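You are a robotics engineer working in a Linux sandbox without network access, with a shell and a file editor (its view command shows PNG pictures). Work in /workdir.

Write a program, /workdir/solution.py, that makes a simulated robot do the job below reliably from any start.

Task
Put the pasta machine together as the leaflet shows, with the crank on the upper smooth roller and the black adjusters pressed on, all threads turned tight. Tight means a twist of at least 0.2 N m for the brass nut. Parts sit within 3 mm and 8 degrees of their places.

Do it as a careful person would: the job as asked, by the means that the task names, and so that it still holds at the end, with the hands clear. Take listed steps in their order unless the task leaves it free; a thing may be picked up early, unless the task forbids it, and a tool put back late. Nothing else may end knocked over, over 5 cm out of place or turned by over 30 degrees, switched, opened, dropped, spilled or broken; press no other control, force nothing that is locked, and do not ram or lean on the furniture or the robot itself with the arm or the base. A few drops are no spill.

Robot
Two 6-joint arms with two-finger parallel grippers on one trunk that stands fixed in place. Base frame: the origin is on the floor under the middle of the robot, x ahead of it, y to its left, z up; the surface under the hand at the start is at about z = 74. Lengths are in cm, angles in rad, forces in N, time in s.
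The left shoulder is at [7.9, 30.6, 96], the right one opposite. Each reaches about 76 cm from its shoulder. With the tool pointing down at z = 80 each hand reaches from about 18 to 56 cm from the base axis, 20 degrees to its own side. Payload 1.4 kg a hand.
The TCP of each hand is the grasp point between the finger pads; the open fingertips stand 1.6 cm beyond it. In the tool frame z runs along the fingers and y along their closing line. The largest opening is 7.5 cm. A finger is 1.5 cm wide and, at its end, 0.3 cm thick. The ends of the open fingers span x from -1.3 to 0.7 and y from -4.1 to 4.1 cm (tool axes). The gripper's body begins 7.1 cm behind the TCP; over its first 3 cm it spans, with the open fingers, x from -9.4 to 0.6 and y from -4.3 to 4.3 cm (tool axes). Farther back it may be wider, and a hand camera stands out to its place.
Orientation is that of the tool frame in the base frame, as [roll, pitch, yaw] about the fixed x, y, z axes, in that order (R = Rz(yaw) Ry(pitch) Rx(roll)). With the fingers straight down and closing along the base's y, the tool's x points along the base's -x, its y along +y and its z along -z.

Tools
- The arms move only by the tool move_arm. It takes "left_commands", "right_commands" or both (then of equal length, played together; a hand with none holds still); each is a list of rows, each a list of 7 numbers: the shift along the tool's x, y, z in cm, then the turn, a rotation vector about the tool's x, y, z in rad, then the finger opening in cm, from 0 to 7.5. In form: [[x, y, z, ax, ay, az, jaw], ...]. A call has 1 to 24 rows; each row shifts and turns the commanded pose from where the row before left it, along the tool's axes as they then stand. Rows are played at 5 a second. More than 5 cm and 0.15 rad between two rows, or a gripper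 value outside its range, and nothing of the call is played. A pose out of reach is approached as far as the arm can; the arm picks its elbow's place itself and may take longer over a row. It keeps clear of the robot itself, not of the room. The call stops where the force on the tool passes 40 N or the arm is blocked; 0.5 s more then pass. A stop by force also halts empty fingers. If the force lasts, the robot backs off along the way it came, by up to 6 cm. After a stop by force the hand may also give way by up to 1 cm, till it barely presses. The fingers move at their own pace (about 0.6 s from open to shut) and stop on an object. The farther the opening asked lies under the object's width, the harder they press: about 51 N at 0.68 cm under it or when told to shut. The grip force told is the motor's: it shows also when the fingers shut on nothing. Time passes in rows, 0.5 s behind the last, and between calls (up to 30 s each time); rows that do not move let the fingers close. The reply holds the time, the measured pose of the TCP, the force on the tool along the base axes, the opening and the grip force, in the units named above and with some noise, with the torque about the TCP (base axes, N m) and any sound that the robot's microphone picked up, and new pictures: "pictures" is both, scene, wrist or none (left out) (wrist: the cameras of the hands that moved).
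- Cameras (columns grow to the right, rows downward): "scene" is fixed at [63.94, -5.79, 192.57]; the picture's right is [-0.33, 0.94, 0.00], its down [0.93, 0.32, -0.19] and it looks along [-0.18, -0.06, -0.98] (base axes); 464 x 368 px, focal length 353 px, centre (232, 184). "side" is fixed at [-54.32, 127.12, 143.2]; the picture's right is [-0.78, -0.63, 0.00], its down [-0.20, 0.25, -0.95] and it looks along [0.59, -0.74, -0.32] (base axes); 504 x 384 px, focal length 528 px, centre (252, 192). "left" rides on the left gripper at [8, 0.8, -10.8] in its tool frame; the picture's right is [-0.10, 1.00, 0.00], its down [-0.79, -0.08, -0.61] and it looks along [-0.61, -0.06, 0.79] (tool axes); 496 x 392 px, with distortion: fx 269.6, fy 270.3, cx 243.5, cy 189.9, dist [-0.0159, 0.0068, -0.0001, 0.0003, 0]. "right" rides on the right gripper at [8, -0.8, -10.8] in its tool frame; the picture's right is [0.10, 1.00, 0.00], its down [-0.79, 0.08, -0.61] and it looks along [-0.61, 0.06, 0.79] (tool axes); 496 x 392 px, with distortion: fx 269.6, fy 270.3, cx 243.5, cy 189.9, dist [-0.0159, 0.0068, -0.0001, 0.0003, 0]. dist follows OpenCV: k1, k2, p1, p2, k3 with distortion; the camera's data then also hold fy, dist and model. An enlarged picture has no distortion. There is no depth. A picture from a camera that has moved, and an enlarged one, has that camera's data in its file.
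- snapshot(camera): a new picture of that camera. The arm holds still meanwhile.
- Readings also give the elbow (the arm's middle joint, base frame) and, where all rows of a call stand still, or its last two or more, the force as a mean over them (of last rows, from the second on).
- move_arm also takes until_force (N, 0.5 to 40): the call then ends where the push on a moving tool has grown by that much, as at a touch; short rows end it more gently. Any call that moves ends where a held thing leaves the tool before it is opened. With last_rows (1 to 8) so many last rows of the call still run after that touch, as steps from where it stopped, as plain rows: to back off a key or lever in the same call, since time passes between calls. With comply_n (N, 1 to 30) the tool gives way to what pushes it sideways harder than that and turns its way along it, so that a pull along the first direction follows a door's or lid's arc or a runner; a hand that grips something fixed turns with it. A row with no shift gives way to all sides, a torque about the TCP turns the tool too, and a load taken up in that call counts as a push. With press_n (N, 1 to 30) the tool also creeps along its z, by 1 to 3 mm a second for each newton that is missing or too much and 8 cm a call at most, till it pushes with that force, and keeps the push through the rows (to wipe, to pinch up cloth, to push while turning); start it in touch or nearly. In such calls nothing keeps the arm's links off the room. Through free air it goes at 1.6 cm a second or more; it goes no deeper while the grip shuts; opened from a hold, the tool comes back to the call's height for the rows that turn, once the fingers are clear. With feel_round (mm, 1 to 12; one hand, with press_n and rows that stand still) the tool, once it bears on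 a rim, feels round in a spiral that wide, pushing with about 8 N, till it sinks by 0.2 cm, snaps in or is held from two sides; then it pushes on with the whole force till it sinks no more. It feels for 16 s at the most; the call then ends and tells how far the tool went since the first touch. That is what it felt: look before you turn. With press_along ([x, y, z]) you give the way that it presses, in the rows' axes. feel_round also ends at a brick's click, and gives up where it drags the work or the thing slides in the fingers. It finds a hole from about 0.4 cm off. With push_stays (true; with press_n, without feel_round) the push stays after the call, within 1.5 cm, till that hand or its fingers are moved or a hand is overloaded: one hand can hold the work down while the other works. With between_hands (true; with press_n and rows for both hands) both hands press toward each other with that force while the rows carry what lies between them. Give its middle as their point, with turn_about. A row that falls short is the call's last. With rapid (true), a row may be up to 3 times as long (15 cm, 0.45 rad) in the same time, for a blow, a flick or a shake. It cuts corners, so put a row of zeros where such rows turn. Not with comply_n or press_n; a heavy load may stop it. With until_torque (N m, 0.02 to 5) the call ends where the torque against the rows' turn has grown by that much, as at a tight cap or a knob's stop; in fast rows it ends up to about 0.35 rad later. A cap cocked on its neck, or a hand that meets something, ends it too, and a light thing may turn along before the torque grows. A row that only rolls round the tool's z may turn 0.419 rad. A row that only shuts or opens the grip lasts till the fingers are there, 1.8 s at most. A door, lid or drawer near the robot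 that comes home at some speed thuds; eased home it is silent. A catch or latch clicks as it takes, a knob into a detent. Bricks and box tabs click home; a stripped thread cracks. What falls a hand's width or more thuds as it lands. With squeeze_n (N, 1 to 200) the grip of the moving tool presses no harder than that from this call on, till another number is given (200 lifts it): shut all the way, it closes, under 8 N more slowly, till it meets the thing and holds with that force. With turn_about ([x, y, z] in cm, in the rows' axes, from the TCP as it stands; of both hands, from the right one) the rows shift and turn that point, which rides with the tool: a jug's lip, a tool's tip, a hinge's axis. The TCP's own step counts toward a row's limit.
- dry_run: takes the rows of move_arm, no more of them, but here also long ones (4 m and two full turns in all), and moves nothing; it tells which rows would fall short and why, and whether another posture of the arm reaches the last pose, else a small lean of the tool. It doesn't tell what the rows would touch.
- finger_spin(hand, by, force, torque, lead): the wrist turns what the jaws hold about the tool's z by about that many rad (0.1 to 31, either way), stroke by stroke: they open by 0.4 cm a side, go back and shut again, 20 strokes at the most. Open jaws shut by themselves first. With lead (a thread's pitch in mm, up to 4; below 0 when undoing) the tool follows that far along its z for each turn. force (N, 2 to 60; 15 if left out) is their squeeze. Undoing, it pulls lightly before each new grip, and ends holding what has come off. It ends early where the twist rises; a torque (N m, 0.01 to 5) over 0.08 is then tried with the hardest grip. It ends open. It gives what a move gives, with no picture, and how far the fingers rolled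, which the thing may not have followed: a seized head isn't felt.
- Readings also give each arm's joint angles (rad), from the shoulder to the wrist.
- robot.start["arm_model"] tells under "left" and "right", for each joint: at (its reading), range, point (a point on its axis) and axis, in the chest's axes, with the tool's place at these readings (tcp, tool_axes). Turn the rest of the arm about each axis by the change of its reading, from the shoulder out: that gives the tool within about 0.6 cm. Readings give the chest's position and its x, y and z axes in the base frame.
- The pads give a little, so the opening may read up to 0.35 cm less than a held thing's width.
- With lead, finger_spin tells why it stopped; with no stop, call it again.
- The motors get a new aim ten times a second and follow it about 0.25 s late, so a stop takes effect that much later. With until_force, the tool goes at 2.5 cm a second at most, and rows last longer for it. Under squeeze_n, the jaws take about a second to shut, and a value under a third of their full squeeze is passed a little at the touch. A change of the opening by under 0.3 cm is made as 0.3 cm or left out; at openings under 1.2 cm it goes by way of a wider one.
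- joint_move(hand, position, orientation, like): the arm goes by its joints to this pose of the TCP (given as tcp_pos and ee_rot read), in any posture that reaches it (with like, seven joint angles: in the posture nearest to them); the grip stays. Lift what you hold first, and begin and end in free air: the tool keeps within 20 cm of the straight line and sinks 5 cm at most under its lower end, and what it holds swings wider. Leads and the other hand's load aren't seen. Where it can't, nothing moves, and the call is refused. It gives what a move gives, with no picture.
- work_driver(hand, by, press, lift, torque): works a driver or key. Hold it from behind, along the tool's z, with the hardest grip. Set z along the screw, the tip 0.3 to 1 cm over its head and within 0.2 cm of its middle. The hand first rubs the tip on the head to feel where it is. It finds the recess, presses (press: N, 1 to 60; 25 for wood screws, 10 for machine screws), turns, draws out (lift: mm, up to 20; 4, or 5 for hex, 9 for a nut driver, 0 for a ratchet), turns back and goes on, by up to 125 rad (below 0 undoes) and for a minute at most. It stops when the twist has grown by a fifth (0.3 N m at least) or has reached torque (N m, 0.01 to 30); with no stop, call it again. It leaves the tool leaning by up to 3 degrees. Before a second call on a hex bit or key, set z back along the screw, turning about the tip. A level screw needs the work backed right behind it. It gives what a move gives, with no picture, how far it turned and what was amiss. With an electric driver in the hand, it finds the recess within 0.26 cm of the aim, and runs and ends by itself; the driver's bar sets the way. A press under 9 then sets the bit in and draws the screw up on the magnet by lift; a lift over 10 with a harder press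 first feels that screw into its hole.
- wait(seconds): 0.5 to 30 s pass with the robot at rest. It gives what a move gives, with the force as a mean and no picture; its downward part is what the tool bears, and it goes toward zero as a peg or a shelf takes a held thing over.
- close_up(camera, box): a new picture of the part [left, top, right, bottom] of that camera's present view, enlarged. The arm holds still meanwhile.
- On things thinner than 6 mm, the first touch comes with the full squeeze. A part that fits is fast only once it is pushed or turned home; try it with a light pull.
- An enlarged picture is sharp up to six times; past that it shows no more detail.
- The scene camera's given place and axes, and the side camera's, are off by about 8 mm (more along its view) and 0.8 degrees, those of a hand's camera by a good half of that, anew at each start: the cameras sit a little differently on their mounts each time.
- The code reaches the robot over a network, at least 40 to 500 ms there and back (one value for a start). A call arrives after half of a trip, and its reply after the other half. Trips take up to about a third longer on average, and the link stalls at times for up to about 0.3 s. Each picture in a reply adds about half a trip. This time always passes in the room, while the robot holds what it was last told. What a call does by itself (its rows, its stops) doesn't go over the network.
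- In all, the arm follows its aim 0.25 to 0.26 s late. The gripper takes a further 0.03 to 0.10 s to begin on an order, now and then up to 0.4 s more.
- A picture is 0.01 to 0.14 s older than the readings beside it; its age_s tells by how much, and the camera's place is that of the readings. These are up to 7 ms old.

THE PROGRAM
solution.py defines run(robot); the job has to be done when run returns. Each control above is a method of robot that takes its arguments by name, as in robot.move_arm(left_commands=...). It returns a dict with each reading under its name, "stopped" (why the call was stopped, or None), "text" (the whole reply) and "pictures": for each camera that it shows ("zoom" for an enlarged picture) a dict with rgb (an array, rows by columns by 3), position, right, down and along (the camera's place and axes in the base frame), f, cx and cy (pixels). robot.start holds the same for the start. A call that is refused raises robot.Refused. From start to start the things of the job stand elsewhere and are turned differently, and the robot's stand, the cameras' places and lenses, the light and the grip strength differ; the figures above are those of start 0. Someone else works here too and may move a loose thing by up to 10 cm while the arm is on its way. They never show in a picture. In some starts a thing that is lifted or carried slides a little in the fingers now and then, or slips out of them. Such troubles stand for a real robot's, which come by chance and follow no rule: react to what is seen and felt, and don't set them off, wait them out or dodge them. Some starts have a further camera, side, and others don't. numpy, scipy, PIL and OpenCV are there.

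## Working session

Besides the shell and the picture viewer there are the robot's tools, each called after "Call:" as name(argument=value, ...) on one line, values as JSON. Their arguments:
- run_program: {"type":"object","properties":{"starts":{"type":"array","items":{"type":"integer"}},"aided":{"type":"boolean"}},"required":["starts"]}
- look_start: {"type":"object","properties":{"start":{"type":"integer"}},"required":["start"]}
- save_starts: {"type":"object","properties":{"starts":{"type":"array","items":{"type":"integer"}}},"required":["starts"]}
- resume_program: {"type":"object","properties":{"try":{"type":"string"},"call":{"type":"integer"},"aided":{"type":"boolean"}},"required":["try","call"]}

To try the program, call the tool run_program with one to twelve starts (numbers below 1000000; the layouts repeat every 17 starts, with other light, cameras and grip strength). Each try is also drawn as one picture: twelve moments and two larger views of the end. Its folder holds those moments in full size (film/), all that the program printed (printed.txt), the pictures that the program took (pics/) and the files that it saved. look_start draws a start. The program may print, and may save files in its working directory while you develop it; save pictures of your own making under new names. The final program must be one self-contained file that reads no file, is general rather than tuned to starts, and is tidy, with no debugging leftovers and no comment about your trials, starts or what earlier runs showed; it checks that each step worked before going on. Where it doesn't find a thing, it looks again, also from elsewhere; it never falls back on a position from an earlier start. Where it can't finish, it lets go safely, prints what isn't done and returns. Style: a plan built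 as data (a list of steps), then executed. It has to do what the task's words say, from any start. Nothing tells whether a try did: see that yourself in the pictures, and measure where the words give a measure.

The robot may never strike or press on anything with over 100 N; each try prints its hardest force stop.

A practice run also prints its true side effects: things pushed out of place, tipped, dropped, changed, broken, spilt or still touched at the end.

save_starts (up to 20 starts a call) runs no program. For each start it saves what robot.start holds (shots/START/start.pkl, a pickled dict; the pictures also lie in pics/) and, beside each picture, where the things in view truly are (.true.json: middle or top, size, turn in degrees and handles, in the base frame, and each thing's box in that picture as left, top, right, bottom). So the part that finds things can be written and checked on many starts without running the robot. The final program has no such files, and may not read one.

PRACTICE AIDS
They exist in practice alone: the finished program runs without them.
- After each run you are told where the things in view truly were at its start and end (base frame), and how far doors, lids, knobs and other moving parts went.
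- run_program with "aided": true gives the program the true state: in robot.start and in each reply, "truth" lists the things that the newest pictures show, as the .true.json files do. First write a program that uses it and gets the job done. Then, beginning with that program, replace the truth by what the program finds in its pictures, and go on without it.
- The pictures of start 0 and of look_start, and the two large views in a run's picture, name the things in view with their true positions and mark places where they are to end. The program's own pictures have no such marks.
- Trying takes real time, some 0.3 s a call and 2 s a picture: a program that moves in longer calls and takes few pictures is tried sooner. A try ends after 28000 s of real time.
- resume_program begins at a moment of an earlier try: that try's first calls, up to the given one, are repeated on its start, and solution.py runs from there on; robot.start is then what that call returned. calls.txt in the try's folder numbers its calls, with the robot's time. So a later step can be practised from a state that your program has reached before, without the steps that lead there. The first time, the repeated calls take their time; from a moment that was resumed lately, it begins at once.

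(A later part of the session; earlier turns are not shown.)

```bash
cd /workdir; cat src/j_world.py src/h_calib.py
```

```text
# ---------------------------------------------------------------- what is where

class Thing:
    """A part or rack: loose on the table, in a hand, or seated at a pose in the machine's frame (proven once seen there)."""

    def __init__(self, sighting):
        self.kind, self.shape = sighting.kind, sighting.kind.shape
        self.T, self.cov, self.score, self.lead = sighting.T, sighting.cov, sighting.score, sighting.lead
        self.seat, self.proven, self.snapped, self.fell = None, False, False, False
        self.sighted_at, self.shifts, self.examined, self.pin = sighting.centre, 0, False, np.zeros(4)

    @property
    def centre(self):
        return apply(self.T, self.shape.centre)


STAND = Shape().block((-20, 14.5), (-42, 42), (0, 90)).block((-20, 17.6), (-42, 42), (0, 87.5)).finish()


class World:
    """The robot's picture of the table, and the looks that keep it true."""

    def __init__(self, robot):
        self.robot = robot
        self.calibration = Calibration(74.0)
        self.arms = {hand: Arm(robot, hand, self.calibration) for hand in HANDS}
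        self.arms["left"].partner, self.arms["right"].partner = self.arms["right"], self.arms["left"]
        self.lens = robot.start["pictures"]["scene"]
        self.things, self.fixtures, self.outline = [], [(STAND, np.eye(4))], None
        self.has_machine, self.berth = False, None
        self.filled, self.refuted, self.letdowns = {}, [], []
        self.fallen, self.drops, self.orderly = set(), {}, None

    @property
    def machine(self):
        return self.calibration.machine

    @property
    def level(self):
        return self.calibration.level

    def loose(self, kind=None):
        held = [arm.held for arm in self.arms.values()]
        return [t for t in self.things if t.seat is None and t not in held and kind in (None, t.kind)]

    def built(self, but=()):
        seated = [(t.shape, self.machine @ t.seat) for t in self.things if t.seat is not None and t not in but]
        return [(BASE.shape, self.machine)] * self.has_machine + seated

    def placed(self, but=()):
        """Shapes and poses of all that stands on the table."""
        return self.built(but) + [(t.shape, t.T) for t in self.loose() if t not in but]

    def obstacles(self, but=(), more=()):
        return Solids(self.placed(but) + self.fixtures + list(more))

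    def inland(self, points):
        """How far points lie inside the table's outline."""
        return np.array([cv2.pointPolygonTest(self.outline, p[:2].tolist(), True) for p in np.reshape(points, (-1, 3))])

    @property
    def sides(self):
        """The least and the greatest y for the arms: a wall may stand just beyond either end of the table."""
        return (-56.0, 56.0) if self.outline is None else (self.outline[:, 1].min() - 3, self.outline[:, 1].max() + 3)

    def on_table(self, point):
        return self.inland(point)[0] > -2

    def unfound(self):
        """The kinds of parts of which too few have been seen for sure."""
        is_sure = lambda t: t.score > 0.6 or t not in self.loose()
        return [kind for kind, count in KIT.items() if kind.grips and sum(t.kind is kind and is_sure(t) for t in self.things) < count]

    def reserved(self):
        """Patches of the table that stay free for the machine and for the hands at its ends."""
        patch = np.array([(x, y, 0) for x in (-16, 21) for y in (-9, 9)])
        place = apply(self.machine if self.berth is None else self.berth, patch)
        return [np.vstack([apply(self.machine, patch), place, place + (12, 0, 0)])]

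    def forget(self, thing):
        """Strikes out a thing that is not where it was believed to be."""
        self.things.remove(thing)
        if thing.seat is not None:
            self.fallen.add(thing.kind)
        self.filled = {seat: part for seat, part in self.filled.items() if part is not thing}

    # -- pictures

    def expected_view(self, arm=None):
        """A camera's present view, without taking a picture."""
        if arm is None:
            return View(self.lens, self.calibration.scene(camera_pose(self.lens)))
        return View(dict(arm.lens, dist=0), arm.camera)

    def sees_machine(self, arm, tool, held, T, opening):
        """Whether the hand's camera would make out the machine past the fingers and a held shape at T."""
        view = self.expected_view(arm)
        view.T = tool @ arm.mount
        blockers = Solids(self.built() + [(held, T), (hand_shape(opening), tool)])
        return sum(len(view.visible(shape, P, blockers, 250)) for shape, P in self.built() if shape in LANDMARKS) > 150

    def shows_machine(self, arm, tools):
        """For each tool pose, whether the hand's camera has a good part of the base, a frame or a bar in its picture."""
        view, cameras, shares = self.expected_view(arm), tools @ arm.mount, [np.zeros(len(tools))]
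        for shape, T in self.built():
            if shape in LANDMARKS:
                local = (apply(T, shape.spots) - cameras[:, None, :3, 3]) @ cameras[:, :3, :3]
                shares.append((np.abs(local[..., :2]) * view.f < local[..., 2:] * view.size / 2).all(2).mean(1))
        return np.max(shares, 0) > 0.45

    def close_up(self, arm, points, border=0.0):
        """An enlarged picture, by a hand's camera or else the scene's, that shows these points."""
        whole = self.expected_view(arm)
        points = np.reshape(points, (-1, 3))
        pixels, pad = whole.project(points), border * whole.scale(points.mean(0))
        low, high = np.clip(pixels.min(0) - pad, 0, whole.size), np.clip(pixels.max(0) + pad, 0, whole.size)
        half = whole.size / 2 * np.clip(((high - low) / whole.size).max(), 1 / 6, 1)
        middle = np.clip((low + high) / 2, half, whole.size - half)
        box = np.round(np.concatenate([middle - half, middle + half])).astype(int).tolist()
        reply = self.robot.close_up(camera=arm.hand if arm else "scene", box=box)
        if arm and arm.hand + "_tcp_pos" in reply:
            arm.note(reply)
        return View(reply["pictures"]["zoom"], self.expected_view(arm).T)

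    def arm_mask(self, view, poses):
        mask = np.zeros(view.size[::-1], np.uint8)
        for arm, T in poses:
            centres, radii = arm.balls(T, arm.width)
            for centre, radius in zip(centres[0], radii):
                if (centre - view.T[:3, 3]) @ view.T[:3, 2] > 3:
                    cv2.circle(mask, view.project(centre).astype(int).tolist(), int((radius + 1.2) * view.scale(centre)), 1, -1)
        return mask > 0

    def work_area(self, view, far=82):
        mask = np.zeros(view.size[::-1], np.uint8)
        corners = [(x, y, self.level) for x, y in ((16, -62), (far, -62), (far, 62), (16, 62))]
        return cv2.fillConvexPoly(mask, view.project(corners).astype(np.int32), 1) > 0

    def overview(self):
        """The work area from the scene camera, put together from enlarged tiles."""
        whole = self.robot.snapshot(camera="scene")["pictures"]["scene"]
        view = self.expected_view()
        tile = (view.size * min(1.0, view.scale(np.array([50, 0, self.level])) / 11)).astype(int)
        y, x = np.nonzero(self.work_area(view))
        cover = lambda v, n, limit: np.linspace(v.min(), max(v.min(), v.max() - n), math.ceil((np.ptp(v) + 1) / (n - 2))).clip(0, limit - n).astype(int)
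        tiles = [self.robot.close_up(camera="scene", box=[int(v) for v in (left, top, left + tile[0], top + tile[1])])["pictures"]["zoom"]
                 for top in cover(y, tile[1], view.size[1]) for left in cover(x[(y >= top) & (y < top + tile[1])], tile[0], view.size[0])]
        return add_paints(View(stitch(whole, tiles), view.T), self.level)

    def table_top(self, view):
        """Marks the pixels of the table that neither the arms nor the leaflet cover; notes the table's outline and the leaflet."""
        scale = view.scale(np.array([50, 0, self.level])) / 4
        small = lambda image: cv2.resize(image.astype(np.uint8), None, fx=0.25, fy=0.25, interpolation=cv2.INTER_AREA)
        disc = lambda cm: cv2.getStructuringElement(cv2.MORPH_ELLIPSE, (2 * round(cm * scale / 2) + 1,) * 2)
        hull = lambda mask: cv2.convexHull(np.argwhere(mask)[:, ::-1] * 4 + 2)
        filled = lambda corners: cv2.fillConvexPoly(np.zeros(view.size[::-1], np.uint8), corners, 1)
        arms = self.arm_mask(view, [(arm, arm.tool) for arm in self.arms.values()])
        labels, _ = ndimage.label(cv2.erode(small(view.paints[TABLE]), disc(1)) > 200)
        sizes = np.bincount(labels.ravel())[1:]
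        corners = hull(np.isin(labels, 1 + np.flatnonzero(sizes > 0.01 * sizes.max())))
        top, around = (cv2.dilate(filled(corners), np.ones((int(cm * 8 * scale),) * 2)) > 0 for cm in (0.4, 1.75))
        paper = cv2.morphologyEx(small(view.paints[STEEL] * (around & ~arms)), cv2.MORPH_OPEN, disc(0.5)) > 128
        paper = ndimage.binary_fill_holes(cv2.morphologyEx(paper.astype(np.uint8), cv2.MORPH_CLOSE, disc(1)))
        labels, count = ndimage.label(cv2.morphologyEx(paper.astype(np.uint8), cv2.MORPH_OPEN, disc(5)))
        beyond = ~small(self.work_area(view, 78)).astype(bool) | (ndimage.binary_erosion(np.ones_like(paper), iterations=3) == 0)
        sheet = np.isin(labels, [k for k in range(1, count + 1) if beyond[labels == k].any()])
        if self.outline is None:
            self.outline = view.on_level(corners[:, 0], self.level)[:, :2].astype(np.float32)
        if sheet.any():
            top &= cv2.dilate(filled(hull(sheet)), np.ones((int(4 * scale),) * 2)) == 0
            self.fixtures[1:] = [leaflet_at(view.on_level(hull(sheet)[:, 0], self.level))]
        return top & ~arms & self.work_area(view)

    def survey(self):
        """Looks over the whole table for the machine and for all loose things."""
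        view = self.overview()
        record_view(view)
        allowed = self.table_top(view)
        if not (self.has_machine and self.sight_machine(None, view)):
            self.find_machine(view, allowed)
        if self.fallen and self.orderly is not None:
            view.changed = changes(view, self.orderly)
        known, others = self.loose(), self.built()
        self.things = [t for t in self.things if t not in known]
        others += [(arm.held.shape, arm.tool @ arm.grasp) for arm in self.arms.values() if arm.held]
        erase(view, others)
        for kind, count in KIT.items():
            count -= sum(t.kind is kind for t in self.things)
            beneath = self.built() + [(t.shape, t.T) for t in known if t.kind is not kind]
            things = self.look_for(view, kind, count, others, allowed, beneath) if count else []
            for thing in [t for t in known if t.kind is kind]:
                anew = next((t for t in things if np.linalg.norm(t.centre - thing.centre) < 2), None)
                if anew is None:
                    thing.score = min(thing.score, 0.45 if view.marks(allowed, thing.centre) else 0.61)
                    things.append(thing)
                elif thing.score > 0.6 and not thing.fell:
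                    anew.fell = False
                    if kind.rest_of(anew.T) is not kind.rest_of(thing.T) and np.linalg.norm(anew.centre - thing.centre) < 0.8:
                        things[things.index(anew)] = thing
            things = sorted(things, key=lambda t: -t.score)[:count]
            trace("survey", kind.name, [(t.centre.round(1).tolist(), round(heading(t.T) / DEG), round(t.score, 2)) for t in things])
            self.things += things
            others += [(t.shape, t.T) for t in things]
            erase(view, [(t.shape, t.T) for t in things if t.score > 0.6])
        if self.orderly is None or not (self.unfound() or any(t.fell for t in self.loose())):
            self.orderly = likeness(view)

    def look_for(self, view, kind, count, others, allowed, beneath):
        """Things of a kind in a picture: first as they usually lie, then in every way that they can, fallen ones on other things too."""
        found = []
        for every_rest in (False, True)[:len(kind.rests) + (kind in self.fallen)]:
            if sum(s.score > 0.6 for s in found) < count or kind in self.fallen:
                relief = Relief(self.level, beneath * (every_rest and kind in self.fallen))
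                more = search(view, kind, relief, others, count + 1, allowed, self.on_table, every_rest)
                more = [s for s in more if s.score > 0.6 or kind in self.fallen or not (every_rest and kind.rest_of(s.T).fee)]
                found = sorted(found + more, key=lambda s: -s.score)
        things = []
        for sighting in found:
            near = lambda centre: np.linalg.norm(sighting.centre - centre) < 1.5
            if not any(near(t.centre) for t in things) and (sighting.score > 0.7 or not any(near(c) for k, c in self.refuted if k is kind)):
                things.append(Thing(sighting))
                things[-1].cov = sighting.cov + kind.rest_of(sighting.T).spread(sighting.T, 0.35, 1.0)
                things[-1].fell = kind in self.fallen
        return things

    def screens(self, arm):
        """The fingers and the leaflet, which hide things from a hand's camera."""
        return [(hand_shape(arm.width), arm.tool)] + self.fixtures[1:]

    def scan(self, arm, kind, point):
        """Looks for a part round a point with a hand's camera; tells whether one was found."""
        corners = point + np.array([(-12, -12, 0), (12, -12, 0), (12, 12, 0), (-12, 12, 0)])
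        view = add_paints(self.close_up(arm, corners), self.level, white=0.1)
        if self.shows_machine(arm, arm.tool[None])[0]:
            self.sight_machine(arm, view)
        doubtful, screens = self.loose(kind), self.screens(arm)
        others, view.changed = self.placed(doubtful), np.True_
        erase(view, others)
        allowed = view.mask([(Shape().block(*zip(corners.min(0), corners.max(0) + (0, 0, 1))).finish(), np.eye(4))]) & ~view.mask(screens)
        found = self.look_for(view, kind, 1, others + screens, allowed, others)
        found = [t for t in found if t.score > 0.62 and view.inside(view.project(t.centre[None]), 10)[0]][:1]
        trace("scan", kind.name, point, [(t.centre, t.score) for t in found])
        snap("scan", view, [Body(t.shape, t.T) for t in found])
        if found:
            self.things = [t for t in self.things if t not in doubtful] + found
        return bool(found)

    def find_machine(self, view, allowed):
        found = search(view, BASE, Relief(self.level), [], 1, allowed, self.on_table)
        if not found:
            raise Trouble("the machine's base is not in sight")
        self.calibration.machine = pose((*found[0].T[:2, 3], self.level), rot(EZ * heading(found[0].T)))
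        self.calibration.loosen(3, 6)
        self.has_machine = True
        self.sight_machine(None, view)

    def riders(self, arm, camera):
        """The hand and what it holds, as bodies that ride with its camera."""
        bodies = [Body(hand_shape(arm.width), inv(arm.mount), camera, matched=False)]
        return bodies + ([Body(arm.held.shape, arm.hold, camera, matched=False)] if arm.held else [])

    def fit_machine(self, arm, view, calibration):
        """Fits the machine into a picture and corrects a calibration by it; gives the support, or 0 if it is not seen well."""
        view.T = self.expected_view(arm).T
        rows = calibration.hand_rows(arm.hand, arm.kin, arm.q, arm.torque, view.T) if arm else calibration.scene_rows(view.T)
        camera = Unknown(view.T, calibration.expect(rows))
        doubtful = [t for t in self.things if t.seat is not None and not t.proven]
        marks = [Body(shape, T, matched=shape in LANDMARKS) for shape, T in self.built(doubtful)]
        hiding = [Body(t.shape, t.T, matched=False) for t in self.loose() if t.shape.radius > 6]
        hiding += [Body(t.shape, self.machine @ t.seat, matched=False) for t in doubtful]
        hiding += self.riders(arm, camera) if arm else [Body(s, T, matched=False) for hand in self.arms.values() for s, T in hand.solids()]
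        support, seen = align(view, camera, marks, hiding)
        strain = camera.strain
        trace("sight", arm and arm.hand, "support %.2f seen %d strain %.1f" % (support, seen, strain), camera.offset[:3], camera.offset[3:] / DEG)
        record("sight", arm and (arm.hand, arm.read, arm.torque), inv(self.machine) @ camera.T, camera.cov, support)
        snap("machine", view, marks + hiding)
        calibration.absorb(rows, camera)
        return support * (seen > 80 and support > (0.48 if strain < 12 else 0.6) and strain < 80), seen

    def sight_machine(self, arm, view):
        """Corrects the calibration by a picture of the machine, more freely if that fits far better; tells whether it was seen."""
        if arm:
            self.calibration.move_on(arm.hand, arm.q)
        better = copy.deepcopy(self.calibration)
        support, seen = self.fit_machine(arm, view, better)
        if support < 0.76:
            freer = copy.deepcopy(self.calibration)
            if arm:
                freer.unsettle(arm.hand)
            else:
                freer.loosen(2.5, 7)
            other, _ = self.fit_machine(arm, view, freer)
            if other > support + 0.04 + 12 / max(seen, 1) * bool(support):
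                better, support = freer, other
        if support:
            before = self.expected_view().T
            self.calibration.adopt(better)
            for thing in self.loose() if arm else ():
                thing.T = self.expected_view().T @ inv(before) @ thing.T
        view.T = self.expected_view(arm).T
        return bool(support)

    def sight_thing(self, arm, thing):
        """Fits a loose thing afresh into a hand's picture; tells whether it is still about where it was."""
        kind, shape = thing.kind, thing.shape
        relief = Relief(self.level, self.placed([thing]) * thing.fell)
        level = float(np.median(relief.under(shape, thing.T)[1]))
        view = add_paints(self.close_up(arm, apply(thing.T, shape.corners), 3.0), self.level, white=0.1)
        others = self.placed([thing]) + [(hand_shape(arm.width), arm.tool)]
        cov = thing.cov + spread((0.35, 0.35, 0.2), (0.4, 0.4, 3.0)) + spread(0.2, (3, 3, 0)) * thing.fell
        sunk = lambda s: relief.sunk(shape, s.T)
        former_lead = lambda s: thing.lead * (s.T[:3, 0] @ thing.T[:3, 0])
        rating = lambda s: s.score * (0.6 + 0.4 * s.paint) - 0.2 * sunk(s) + 0.25 * former_lead(s)
        best, rivals = judge(view, kind, thing.T, cov, others, True), []
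        if kind.rest_of(thing.T).turns > 4:
            best = max(best, judge(view, kind, reversed_pose(best.T, best.centre), cov, others, True), key=rating)
        if best.score < kind.sure or thing.fell:
            for rest in enumerate(kind.rests):
                rivals += [judge_resting(view, kind, T, relief, others, 1.0, 6.0, spread(0.2, 0.4), True)
                           for _, _, T in sweep(view, kind, [rest], thing.centre, level, 2.5)[:2 + (len(kind.rests) == 1)]]
        trace("rivals", [(round(rating(s), 2), round(s.paint, 2), round(sunk(s), 2), kind.rests.index(kind.rest_of(s.T))) for s in [best] + rivals])
        rival = max(rivals, key=rating, default=best)
        best = rival if rating(rival) > rating(best) + (0.02 if thing.fell else 0.1) else best
        if sunk(best):
            ray = best.centre - view.T[:3, 3]
            best = judge(view, kind, moved(best.T, ray / ray[2] * (sunk(best) + 0.3)), spread((0.4, 0.4, 0.08), (0.4, 0.4, 3.0)), others, True)
        trace("thing", kind.name, "score %.2f" % best.score, best.centre - thing.centre, "turn %.1f" % (gap(kind.twin_nearest(best.T, thing.T), thing.T)[1] / DEG), best.centre)
        snap(kind.name, view, [Body(shape, best.T)] + [Body(s, T, matched=False) for s, T in others])
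        if best.score < kind.sure - 0.15 * (np.linalg.norm(best.centre - thing.centre) < (3.5 if thing.score > 0.6 else 1.5)):
            return False
        thing.lead = former_lead(best) + best.lead
        thing.T = self.flip_to_pin(view, thing, best.T, others) if kind is BAR else best.T
        thing.cov, thing.score = best.cov, max(thing.score, best.score)
        return True

    def flip_to_pin(self, view, bar, T, others):
        """The flip of a bar's fitted pose that all looks for its pin so far speak for."""
        poses = T @ FLIPS
        former = int(np.argmin([gap(P, bar.T)[1] for P in poses]))
        votes = bar.pin[np.arange(4) ^ former] * (gap(poses[former], bar.T)[1] < 0.7) + pin_evidence(view, T, others) + (0.04, 0, 0, 0)
        for k, P in enumerate(poses):
            votes[k] -= max(0.0, self.level - 0.45 - apply(P, PIN.corners)[:, 2].min()) + 0.3 * (P[2, 2] < -0.7 and BAR not in self.fallen)
        bar.pin = votes[np.arange(4) ^ votes.argmax()]
        trace("pin", votes)
        return poses[votes.argmax()]

    def sight_held(self, arm, view, poses, cov, pivot):
        """Fits the held thing into its hand's picture, starting from likely poses; gives the best fit."""
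        shape = arm.held.shape
        part = view.crop(apply(poses[0], shape.centre), 1.6 * shape.radius + 1.5, 45.0)
        others = [(hand_shape(arm.width), arm.tool)] + self.built()
        best = max((locate(part, shape, T, cov, pivot, others) for T in poses), key=lambda body: body.support)
        trace("held", arm.held.kind.name, "support %.2f seen %d" % (best.support, best.seen), arm.tool[:3, :3].T @ best.where.offset[:3], arm.tool[:3, :3].T @ best.where.offset[3:] / DEG, "width", arm.width)
        snap("held", part, [best] + [Body(s, T, matched=False) for s, T in others])
        return best


LANDMARKS = (BASE.shape, FRAME.shape, BAR.shape)


def leaflet_at(outline):
    """The leaflet as a board that leans back from the near edge of its outline on the table's plane."""
    sides = [(a, b) for a, b in zip(outline, np.roll(outline, -1, 0)) if abs(b[1] - a[1]) > 2 * abs(b[0] - a[0])]
    weigh = lambda side: abs(side[1][1] - side[0][1]) * (max(side[0][0], side[1][0]) < outline[:, 0].min() + 10)
    a, b = sorted(max(sides, key=weigh), key=lambda p: p[1]) if sides else (outline[0], outline[0] + EY)
    T = pose(a, rot(EZ * math.atan2(a[0] - b[0], b[1] - a[1])))
    local = apply(inv(T), outline)
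    near = local[local[:, 0] < 2.5]
    board = Shape().block((0, 6), (near[:, 1].min() - 1, near[:, 1].max() + 1), (-3, 32)).finish()
    return board, T @ shift(local[:, 0].min() - 0.3) @ turn(EY, 20 * DEG)
# ---------------------------------------------------------------- what the readings get wrong

STIFFNESS = np.array([80.0, 80.0, 80.0, 12.0, 10.0, 10.0])
PLAY_TORQUE = np.array([0.25, 0.25, 0.25, 0.08, 0.08, 0.08])


def skew(v):
    return np.cross(np.eye(3), v)


class Calibration:
    """Kalman filter for the machine's pose, the cameras' mounts and each joint's offset, play and flex."""

    SCENE, MACHINE = slice(0, 6), slice(6, 12)
    TERMS = ("offset", "mount", "play", "flex", "drift")
    DRIFT = np.array([0.8, 1.0, 1.0, 1.5, 1.5, 1.5]) * 1e-3

    def __init__(self, level):
        self.machine = shift(z=level)
        self.x = np.zeros(12 + 12 * len(self.TERMS))
        sd = np.zeros(len(self.x))
        sd[self.SCENE] = (0.8, 0.8, 1.6, DEG, DEG, DEG)
        sd[self.MACHINE] = (3, 3, 0.3, 0.05 * DEG, 0.05 * DEG, 6 * DEG)
        self.at = {(hand, term): slice(12 + 6 * (len(self.TERMS) * i + k), 18 + 6 * (len(self.TERMS) * i + k))
                   for i, hand in enumerate(HANDS) for k, term in enumerate(self.TERMS)}
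        for hand in HANDS:
            sd[self.at[hand, "offset"]] = 0.025
            sd[self.at[hand, "mount"]] = (0.35, 0.35, 0.45, 0.4 * DEG, 0.4 * DEG, 0.4 * DEG)
            self.x[self.at[hand, "play"]] = np.array([2.5, 1.5, 1.0, 1.0, 2.0, 1.0]) * 1e-3
            sd[self.at[hand, "play"]] = 1.2e-3
            self.x[self.at[hand, "flex"]] = np.array([0.4, 0.7, 0.5, 3.0, 1.5, 1.5]) * 1e-3
            sd[self.at[hand, "flex"]] = np.array([0.3, 0.3, 0.3, 1.5, 1.5, 1.5]) * 1e-3
            sd[self.at[hand, "drift"]] = self.DRIFT
        self.P = np.diag(sd ** 2)
        self.posture = dict.fromkeys(HANDS, np.zeros(6))

    @property
    def level(self):
        return self.machine[2, 3]

    def error(self, hand, torque):
        """True joint angles less the read ones."""
        term = lambda name: self.x[self.at[hand, name]]
        return term("offset") + term("drift") - term("play") * np.tanh(torque / PLAY_TORQUE) - term("flex") * torque

    def mount(self, hand, stated):
        return nudge(stated, self.x[self.at[hand, "mount"]])

    def scene(self, stated):
        return nudge(stated, self.x[self.SCENE])

    def loosen(self, sideways, degrees):
        """The machine may have moved on the table."""
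        self.P[self.MACHINE, self.MACHINE] += spread((sideways, sideways, 0), (0, 0, degrees))

    def unsettle(self, hand):
        """The arm's errors in this posture may be larger than usual, or the machine may have been nudged."""
        at = self.at[hand, "drift"]
        self.P[at, at] += np.diag((3 * self.DRIFT) ** 2)
        self.loosen(0.4, 1.5)

    def move_on(self, hand, q):
        """Errors that belong to one posture fade as the arm leaves it."""
        keep = math.exp(-np.linalg.norm(q - self.posture[hand]) / 0.8)
        at = self.at[hand, "drift"]
        self.x[at] *= keep
        self.P[at] *= keep
        self.P[:, at] *= keep
        self.P[at, at] += np.diag((1 - keep ** 2) * self.DRIFT ** 2)
        self.posture[hand] = q

    def against_machine(self, camera):
        H = np.zeros((6, len(self.x)))
        H[:, self.MACHINE] = -np.eye(6)
        H[:3, 9:12] = skew(camera[:3, 3] - self.machine[:3, 3])
        return H

    def scene_rows(self, camera):
        """How the camera's pose against the machine depends on the state, and the noise on it."""
        H = self.against_machine(camera)
        H[:, self.SCENE] = np.eye(6)
        return H, spread(0.03, 0.01)

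    def hand_rows(self, hand, kin, q, torque, camera):
        H, J = self.against_machine(camera), kin.jacobian(q, camera[:3, 3])
        H[:, self.at[hand, "offset"]] = H[:, self.at[hand, "drift"]] = J
        H[:, self.at[hand, "play"]] = -J * np.tanh(torque / PLAY_TORQUE)
        H[:, self.at[hand, "flex"]] = -J * torque
        H[:, self.at[hand, "mount"]] = np.kron(np.eye(2), kin.forward(q)[:3, :3])
        return H, J @ J.T * 0.4e-3 ** 2 + spread(0.012, 0.04)

    def expect(self, rows):
        H, noise = rows
        return H @ self.P @ H.T + noise

    def doubt(self, arm):
        """How far off, in cm, the machine may lie from where the arm's camera expects it."""
        S = self.expect(self.hand_rows(arm.hand, arm.kin, arm.q, arm.torque, arm.camera))
        A = np.hstack([-np.eye(3), skew(self.machine[:3, 3] - arm.camera[:3, 3])])
        return math.sqrt(np.linalg.eigvalsh(A @ S @ A.T).max())

    def adopt(self, other):
        self.machine, self.x, self.P = other.machine, other.x, other.P

    def absorb(self, rows, camera):
        """Takes in the result of a fit whose camera started from expect(rows)."""
        S = self.expect(rows)
        K = np.linalg.solve(S, rows[0] @ self.P).T
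        self.x += K @ camera.offset
        self.P -= K @ (S - camera.cov) @ K.T
        self.P = (self.P + self.P.T) / 2
        self.machine = nudge(self.machine, self.x[self.MACHINE])
        self.x[self.MACHINE] = 0
```

```bash
cd /workdir; cat src/k_motion.py src/m_handle.py
```

```text
# ---------------------------------------------------------------- moving about without touching anything

def clearance(world, arm, tools, opening, solids, carried=None):
    """For each tool pose the least distance from arm, hand and carried points to table, things and the other arm."""
    tools = np.reshape(tools, (-1, 4, 4))
    centres, radii = arm.balls(tools, opening)
    own = np.inf
    if carried is not None:
        points = carried @ tools[:, :3, :3].transpose(0, 2, 1) + tools[:, None, :3, 3]
        own = np.linalg.norm(points[:, :, None] - centres[:, None, radii == LINK_RADIUS][:, :, :5], axis=3).min((1, 2)) - LINK_RADIUS - 1
        centres, radii = np.concatenate([centres, points], 1), np.concatenate([radii, np.full(len(carried), 0.3)])
    right, left = world.sides
    room = np.minimum.reduce([centres[..., 2] - world.level, centres[..., 1] - right, left - centres[..., 1]]) - radii
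    small = radii < 2
    for chosen, within in ((small, 4.5), (~small, 8.0)):
        points = centres[:, chosen].reshape(-1, 3)
        distance = solids.distance(points, within).reshape(len(tools), -1) - radii[chosen]
        room[:, chosen] = np.minimum(room[:, chosen], distance)
    return np.minimum(room.min(1), own)


def arm_room(arm, tools):
    other = arm.partner
    mine, radii = arm.balls(tools, arm.width)
    theirs, sizes = other.balls(other.tool, other.width)
    a, b = radii > 1.1, sizes > 1.1
    apart = np.linalg.norm(mine[:, a, None] - theirs[0, b], axis=3) - radii[a, None] - sizes[b]
    return apart.min((1, 2))


def joint_path(arm, corners, pace=1.0):
    """Joint angles row by row along straight pieces, gentle at both ends."""
    dense = np.vstack([np.linspace(a, b, 12, endpoint=False) for a, b in zip(corners, corners[1:])] + [corners[-1]])
    poses = [arm.kin.forward(q) for q in dense]
    rows = np.cumsum([0] + [max(d / 3.6, a / 0.125, 1e-9) for d, a in map(gap, poses, poses[1:])]) / pace
    ease = np.array([0.25, 0.85])
    marks = np.concatenate([ease, np.linspace(0.85, rows[-1] - 0.85, math.ceil(rows[-1] - 1.7) + 1)[1:-1], rows[-1] - ease[::-1], rows[-1:]]) \
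        if rows[-1] > 2.2 else rows[-1] * np.array([0.15, 0.5, 0.85, 1])
    return np.stack([np.interp(marks, rows, column) for column in dense.T], 1)


def route(world, arm, goal, opening, inland=None):
    """Corners in joint space of a way to the goal that keeps clear of everything, or None.

    With inland, a held part stays that far inside the table's edge, or as far as it is at the ends of the way."""
    start, end = arm.q, arm.kin.solve(goal)[0][0]
    solids = world.obstacles()
    carried = apply(arm.grasp, arm.held.shape.outline) if arm.held else None
    room = lambda tools: np.minimum(clearance(world, arm, tools, opening, solids, carried), arm_room(arm, tools) - 2)
    ends = np.array([arm.tool, goal])
    slack = room(ends) - 0.25
    depth = lambda tools: world.inland((tools @ arm.grasp @ pose(arm.held.shape.centre))[:, :3, 3]).min()
    inland = inland and min(inland, depth(ends) - 1.5)

    def drawn_off(q, back, height):
        T = arm.kin.forward(q) @ shift(z=-back)
        straight, margin, _ = arm.kin.solve(np.array([moved(T, (0, 0, height)), T]))
        if margin[0] > 0.03 or margin[1] < 0:
            return np.clip(straight[0], *arm.kin.limits.T)
        return straight[1] - np.eye(6)[1] * height / max(30.0, np.linalg.norm(T[:2, 3] - arm.kin.root[:2]))

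    def is_clear(a, b):
        count = 2 + int(np.abs(b - a) @ (50, 50, 40, 25, 20, 10) / 2.0)
        tools = np.array([arm.kin.forward(q) for q in np.linspace(a, b, min(count, 45))])
        away = np.linalg.norm(tools[:, None, :3, 3] - ends[:, :3, 3], axis=2)
        return (inland is None or depth(tools) > inland) and (room(tools) >= np.minimum(2.0, (slack + 0.08 * away).min(1))).all()

    def ways_out(q):
        """Lists of corners that lead from an end of the way into open air, each with its length."""
        ways = []
        for back in (0, 3, 7):
            way = [q, drawn_off(q, back, 0)][:1 + bool(back)]
            if len(way) == 1 or is_clear(*way):
                ways.append((1.5 * back, way))
                for height in (4, 8, 13, 19, 26):
                    way = way + [drawn_off(q, back, height)]
                    if not is_clear(*way[-2:]):
                        break
                    ways.append((1.5 * back + height, way))
        return ways

    if is_clear(start, end):
        return [start, end]
    pairs = sorted(itertools.product(ways_out(start), ways_out(end)), key=lambda pair: pair[0][0] + pair[1][0])
    for (_, out), (_, back) in pairs[1:25] + pairs[25::5]:
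        if is_clear(out[-1], back[-1]):
            return out + back[::-1]
    middle = arm.kin.solve(tool_pose(arm.kin.root + ((36, 0, 6) if inland else (26, 0, 8)), 0, 0.3))[0][0]
    halves = []
    for q in (start, end):
        via = np.concatenate([q[:1], middle[1:]])
        halves.append(next((way + [via] for _, way in sorted(ways_out(q), key=lambda item: item[0]) if is_clear(way[-1], via)), None))
    return halves[0] + halves[1][::-1] if all(halves) and is_clear(halves[0][-1], halves[1][-1]) else None


def travel(world, arm, goal, opening=None, rest=1):
    """Takes the hand to a pose through free air; the other arm makes way if it has to."""
    opening = arm.jaw if opening is None else opening
    wide = arm.width if arm.held else max(opening, arm.width)
    steady(world, arm)
    find_way = lambda: arm.held and route(world, arm, goal, wide, 9.0) or route(world, arm, goal, wide)
    corners = find_way() if arm_room(arm, goal)[0] > 4 or is_parked(arm.partner) else None
    if corners is None and not is_parked(arm.partner):
        park(world, arm.partner)
        corners = find_way()
    if corners is None:
        world.letdowns.append((arm, goal))
    arm.jaw = float(min(opening, WIDEST))
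    go_along(world, arm, corners, rest)


class NoWay(Trouble):
    """No route keeps clear of everything."""


def go_along(world, arm, corners, rest=1):
    if corners is None:
        raise NoWay(f"the {arm.hand} arm finds no free way")
    arrived = arm.follow(joint_path(arm, corners), rest=rest)
    check_hold(world, arm)
    if not arrived:
        raise Trouble(f"the {arm.hand} arm was stopped on its way")
    steady(world, arm)


def steady(world, arm):
    """Gives an arm whose commanded pose is in doubt a known one, if it has room for that."""
    carried = apply(arm.grasp, arm.held.shape.outline) if arm.held else None
    if (arm.adrift or arm.calls > 16) and clearance(world, arm, arm.tool, arm.width, world.obstacles(), carried)[0] > 1.2:
        arm.anchor()
        check_hold(world, arm)


def parking_poses(arm):
    """Poses with the hand drawn in high beside its shoulder."""
    outward = -arm.kin.side
    places = ((0.2, 18), (0.7, 18), (-0.5, 18), (-1.0, 16), (-1.45, 15))
    return [tool_pose(arm.kin.root + (radius * math.cos(a), outward * radius * math.sin(a), 4), outward * a, 0.1) for a, radius in places]


def is_parked(arm):
    return gap(arm.tool, parking_poses(arm)[0])[0] < 3


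def park(world, arm):
    if not is_parked(arm):
        steady(world, arm)
        go_along(world, arm, route(world, arm, parking_poses(arm)[0], arm.width))


def clear_the_view(world, unseen):
    """Parks both arms where they hide least from the scene camera, above all of what is unseen; gives what they hide."""
    view = world.expected_view()
    weight = (world.work_area(view) & ~world.work_area(view, 22)) * (1 + 20 * unseen)
    for arm in world.arms.values():
        poses = parking_poses(arm)
        hidden = [(world.arm_mask(view, [(arm, T)]) * weight).sum() + 30 * k for k, T in enumerate(poses)]
        travel(world, arm, poses[np.argmin(hidden + 1e9 * (arm_room(arm, np.array(poses)) < 8))])
    return world.arm_mask(view, [(arm, arm.tool) for arm in world.arms.values()])


def viewing_poses(world, arm, target, count, near=20, far=36):
    """Random tool poses, well clear of everything, from which the hand's camera sees the target."""
    random = np.random.default_rng(int(arm.reply["time"]))
    sight, tools = arm.mount[:3, :3] @ unit((0, -0.3, 1)), []
    towards = math.atan2(*(target - arm.kin.root)[1::-1])
    for _ in range(count):
        R = tool_pose((0, 0, 0), towards + random.uniform(-1.7, 1.7), random.uniform(-0.7, 0.9), random.uniform(-0.7, 0.7))[:3, :3]
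        if (R @ sight)[2] < -0.5:
            tools.append(pose(target - random.uniform(near, far) * R @ sight - R @ arm.mount[:3, 3], R))
    tools = np.array(tools)
    q, margin, _ = arm.kin.solve(tools)
    tools = tools[(margin > 0.15) & (np.abs(q[:, 4] - QUARTER) < 1.0) & (tools[:, 2, 3] > world.level + 14)]
    return tools[np.minimum(clearance(world, arm, tools, arm.width, world.obstacles()), arm_room(arm, tools) - 3) > 2.9] if len(tools) else tools


def look_at_machine(world, arm):
    """Places the machine by a picture of a hand's camera, or else of the scene's."""
    border = 1.0 + 3 * world.calibration.doubt(arm) if arm else 8.0
    return world.sight_machine(arm, world.close_up(arm, apply(world.machine, BASE.shape.corners), border))


def confirm_machine(world, arm):
    if not look_at_machine(world, arm):
        raise Trouble("the machine is not where it was")


def look_from_elsewhere(world, arm, points, but=()):
    """Takes the hand to a nearby pose from which its camera has a free view of some points from another side."""
    target, solids = points.mean(0), world.obstacles(but)
    tools = next((found for far in (26, 45) if len(found := viewing_poses(world, arm, target, 400, 16, far))), None)
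    if tools is None:
        raise Trouble(f"the {arm.hand} hand finds no place to look from")
    eyes = (tools @ arm.mount)[:, :3, 3]
    sides = np.array([unit(eye - target) @ unit(arm.camera[:3, 3] - target) for eye in eyes])
    hidden = np.array([solids.hidden(eye, points) for eye in eyes])
    costs = np.abs(arm.kin.solve(tools)[0] - arm.q).max(1) + 3 * (sides > 0.9) - (eyes[:, 2] - target[2]) / 20 + 6 * hidden.mean(1)
    travel(world, arm, tools[costs.argmin()], rest=2)


def calibrate(world, arm, looks):
    """Looks at the machine from the poses that tell most about the arm's errors."""
    calibration = world.calibration
    park(world, arm.partner)
    tools = list(viewing_poses(world, arm, apply(world.machine, (-1.8, 0, 3)), 500))
    good = 0
    for _ in range(2 * looks):
        def worth(T):
            q = arm.kin.solve(T)[0][0]
            rows = calibration.hand_rows(arm.hand, arm.kin, q, arm.kin.holding_torque(q), T @ arm.mount)
            return np.linalg.slogdet(calibration.expect(rows) + spread(0.05, 0.1))[1] - 0.5 * np.abs(q - arm.q).max()
        if good == looks or not tools:
            break
        travel(world, arm, tools.pop(int(np.argmax([worth(T) for T in tools]))), rest=2)
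        good += look_at_machine(world, arm)
    if good < looks - 1:
        raise Trouble(f"the {arm.hand} hand's camera does not make out the machine")
# ---------------------------------------------------------------- picking up and putting down

def look_at_held(world, arm, grasps=None, freedom=1.0, view=None):
    """Finds how the held thing sits in the fingers, searching more widely if it has slid."""
    view = view or world.close_up(arm, apply(arm.tool @ arm.grasp, arm.held.shape.corners), 1.5)
    poses, fits = [arm.tool @ grasp for grasp in grasps or [arm.grasp]], []
    for scale in (freedom, 3.0):
        cov = spread(scale * np.array([0.25, 0.1, 0.25]), scale * np.array([2.0, 4.0, 2.0]), arm.tool)
        fits.append(world.sight_held(arm, view, poses, cov, arm.tool[:3, 3]))
        if fits[0].support > 0.62:
            break
    best = fits[-1] if fits[-1].support > fits[0].support + 0.06 else fits[0]
    if best.support > 0.35:
        arm.hold = inv(view.T) @ best.T
    return best.support


def refute(world, thing):
    world.forget(thing)
    world.refuted += [(thing.kind, thing.sighted_at), (thing.kind, thing.centre)]


def confirm_thing(world, arm, thing):
    """Places a loose thing anew by a hand's camera, or else strikes it out."""
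    if not world.sight_thing(arm, thing):
        refute(world, thing)
        raise Trouble(f"the {thing.kind.name} is not where it was")


def arm_beside(world, point):
    """The arm on whose side a point lies, with the other one out of its way."""
    return use(world, min(world.arms.values(), key=lambda arm: np.linalg.norm(arm.kin.root - point)))


def search_closely(world, kind):
    """Looks for a missing part with the hands' cameras: in and round the machine, where one fell, and then all over the table."""
    patch = np.array([(x, y, 1.0) for x in np.linspace(-7, 7, 6) for y in np.linspace(-7, 7, 6)])
    places = [apply(world.machine, (x, 0, 1.2)) for x in (0, 0, -13, 13)] + world.drops.get(kind, [])[-1:]
    for place in places + [(x, y, world.level) for y in (-40, -20, 0, 20, 40) for x in (38, 58)]:
        points = patch + place
        if world.on_table(points.mean(0)):
            arm = arm_beside(world, points.mean(0))
            look_from_elsewhere(world, arm, points[world.obstacles().distance(points) > 0.3])
            if world.scan(arm, kind, points.mean(0)):
                return


def close_fingers(arm, width):
    jaws = [width + 0.25, width - 0.2, 0.0, 0.0] if width > 1.2 else [0.0, 0.0]
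    arm.jaw = 0.0
    arm.play([[0, 0, 0, 0, 0, 0, min(jaw, WIDEST)] for jaw in jaws])


def pick(world, arm, thing, T, grip):
    """Takes a loose thing; gives False, with the hand still empty, if another grip is due.

    A grip that comes to nothing stays on the list of letdowns, which makes it dearer from then on."""
    kind, planned = thing.kind, T @ grip.T
    world.letdowns.append((arm, planned))
    try:
        travel(world, arm, planned @ shift(z=-STAND_OFF), grip.width + grip.slack, rest=2)
    except NoWay:
        return False
    confirm_thing(world, arm, thing)
    T = kind.twin_nearest(thing.T, T)
    tool = T @ grip.T
    distance, angle = gap(tool, planned)
    room = clearance(world, arm, tool, grip.width + grip.slack, world.obstacles([thing]))[0]
    trace("pick", arm.hand, kind.name, "off %.2f %.1f room %.2f margin %.2f" % (distance, angle / DEG, room, arm.kin.margin(tool)[0]))
    if distance > 1.5 or angle > 12 * DEG:
        world.letdowns.pop()
        return False
    if arm.kin.margin(tool)[0] < 0 or room < -0.1:
        return False
    arm.reach(tool @ shift(z=-2.2), 0.25)
    if np.linalg.norm(arm.miss(tool @ shift(z=-2.2))) > 0.8:
        return False
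    arm.reach(tool, 0.2, tries=2)
    slip = inv(arm.tool) @ tool
    slip = pose(slip[:3, 3] * (1, 0, 1), rot(rotvec(slip) * EY))
    close_fingers(arm, grip.width)
    if arm.width < max(0.25, 0.6 * grip.width - 0.2) or arm.width > grip.width + 1.2:
        let_go(world, arm, grip.width + grip.slack + 0.5)
        raise Trouble(f"the fingers missed the {kind.name}")
    world.letdowns.pop()
    grasps = [slip @ inv(grip.settled), slip @ inv(grip.T)]
    arm.held, arm.hold, arm.load, arm.gripped = thing, inv(arm.mount) @ grasps[0], kind.weight, grip
    arm.glide(moved(arm.tool, (0, 0, 2.8)), 0.9, rest=2)
    check_hold(world, arm)
    if look_at_held(world, arm, grasps[:1 + grip.poor]) < 0.4:
        trace("POOR VIEW OF HELD")
    return True


class Slipped(Trouble):
    """A part has left the fingers."""


def lose(world, arm):
    """Notes that the held thing has fallen; gives its name."""
    thing, arm.held, arm.load = arm.held, None, 0.0
    trace("LOST", thing.kind.name, apply(arm.tool @ arm.grasp, thing.shape.centre))
    world.forget(thing)
    world.fallen.add(thing.kind)
    world.drops.setdefault(thing.kind, []).append((*arm.tool[:2, 3], world.level))
    return thing.kind.name


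def check_hold(world, arm):
    if arm.held and arm.width < 0.25:
        raise Slipped(f"the {lose(world, arm)} slipped out of the fingers")


def let_go(world, arm, opening):
    """Takes the strain off the arm, opens the fingers and draws them straight back."""
    arm.relax()
    arm.held, arm.load = None, 0.0
    arm.grip(opening)
    arm.glide(arm.tool @ shift(z=-STAND_OFF), 1.2, free=False)


def put_down(world, arm, T):
    """Stands the held thing on the table, at T or a twin of it."""
    thing = arm.held
    tools = T @ thing.kind.twins @ inv(arm.grasp)
    room = np.minimum(arm.kin.margin(tools), 0.3) - 0.1 * np.arccos(-tools[:, 2, 2].clip(-1, 1))
    tool = thing.kind.twin_nearest(T, T) @ inv(arm.grasp) if arm.kin.margin(T @ inv(arm.grasp))[0] > 0.02 else tools[room.argmax()]
    travel(world, arm, moved(tool, (0, 0, 2.5)))
    check_hold(world, arm)
    look_at_held(world, arm, freedom=0.5)
    tool = thing.kind.twin_nearest(T, tool @ arm.grasp) @ inv(arm.grasp)
    arm.glide(moved(tool, (0, 0, 0.5)), 1.0)
    arm.load = 0.0
    arm.glide(moved(tool, (0, 0, -0.45)), 0.35, free=False, rest=2)
    landed = arm.tool @ arm.grasp
    trace("put", thing.kind.name, landed[:3, 3] - T[:3, 3])
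    thing.T, thing.cov = moved(landed, (0, 0, world.level - apply(landed, thing.shape.corners)[:, 2].min())), spread((0.2, 0.2, 0.1), 2)
    thing.fell, thing.score = False, 1.0
    let_go(world, arm, arm.width + max(1.0, arm.gripped.slack))


def put_away(world, arm):
    """Stands the held thing on any free spot, or else back where it was taken from."""
    for spared in (world.reserved(), ()):
        T = handiest(free_spots(world, arm.held, spared, holder=arm), world.obstacles())
        if T is not None:
            break
    put_down(world, use(world, arm), arm.held.T if T is None else T)


def use(world, arm):
    """Gets the other arm out of the way."""
    park(world, arm.partner)
    return arm


def set_aside(world, thing, spared=()):
    """Moves a loose part to a free spot within easy reach, after any that are in the way."""
    thing.shifts += 1
    for _ in range(6):
        chain = plan_move(world, thing, None, spared)
        if chain is None:
            make_room(world, [thing])
            continue
        start, column, spot = chain[0]
        arm, T, grip = start.choice(column)
        if pick(world, use(world, arm), thing, T, grip):
            return put_down(world, arm, spot.choice(column)[1])
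    raise Trouble(f"no grip works for the {thing.kind.name}")


def make_room(world, things):
    """Takes away a part that keeps the hands from one of these; a doubtful one is first looked at from close by."""
    for thing in things:
        if not thing.examined and (thing.fell or thing.score < 0.75):
            thing.examined, arm = True, arm_beside(world, thing.centre)
            look_from_elsewhere(world, arm, apply(thing.T, thing.shape.outline), [thing])
            return confirm_thing(world, arm, thing)
        blocker = blocker_of(world, thing)
        if blocker:
            return set_aside(world, blocker, [thing.centre + [(x, y, 0) for x in (-16, 8) for y in (-12, 12)]])
    for thing in [t for t in things if t.score < 0.7]:
        refute(world, thing)
    raise Trouble(f"no hand can get at the {things[0].kind.name}")
```

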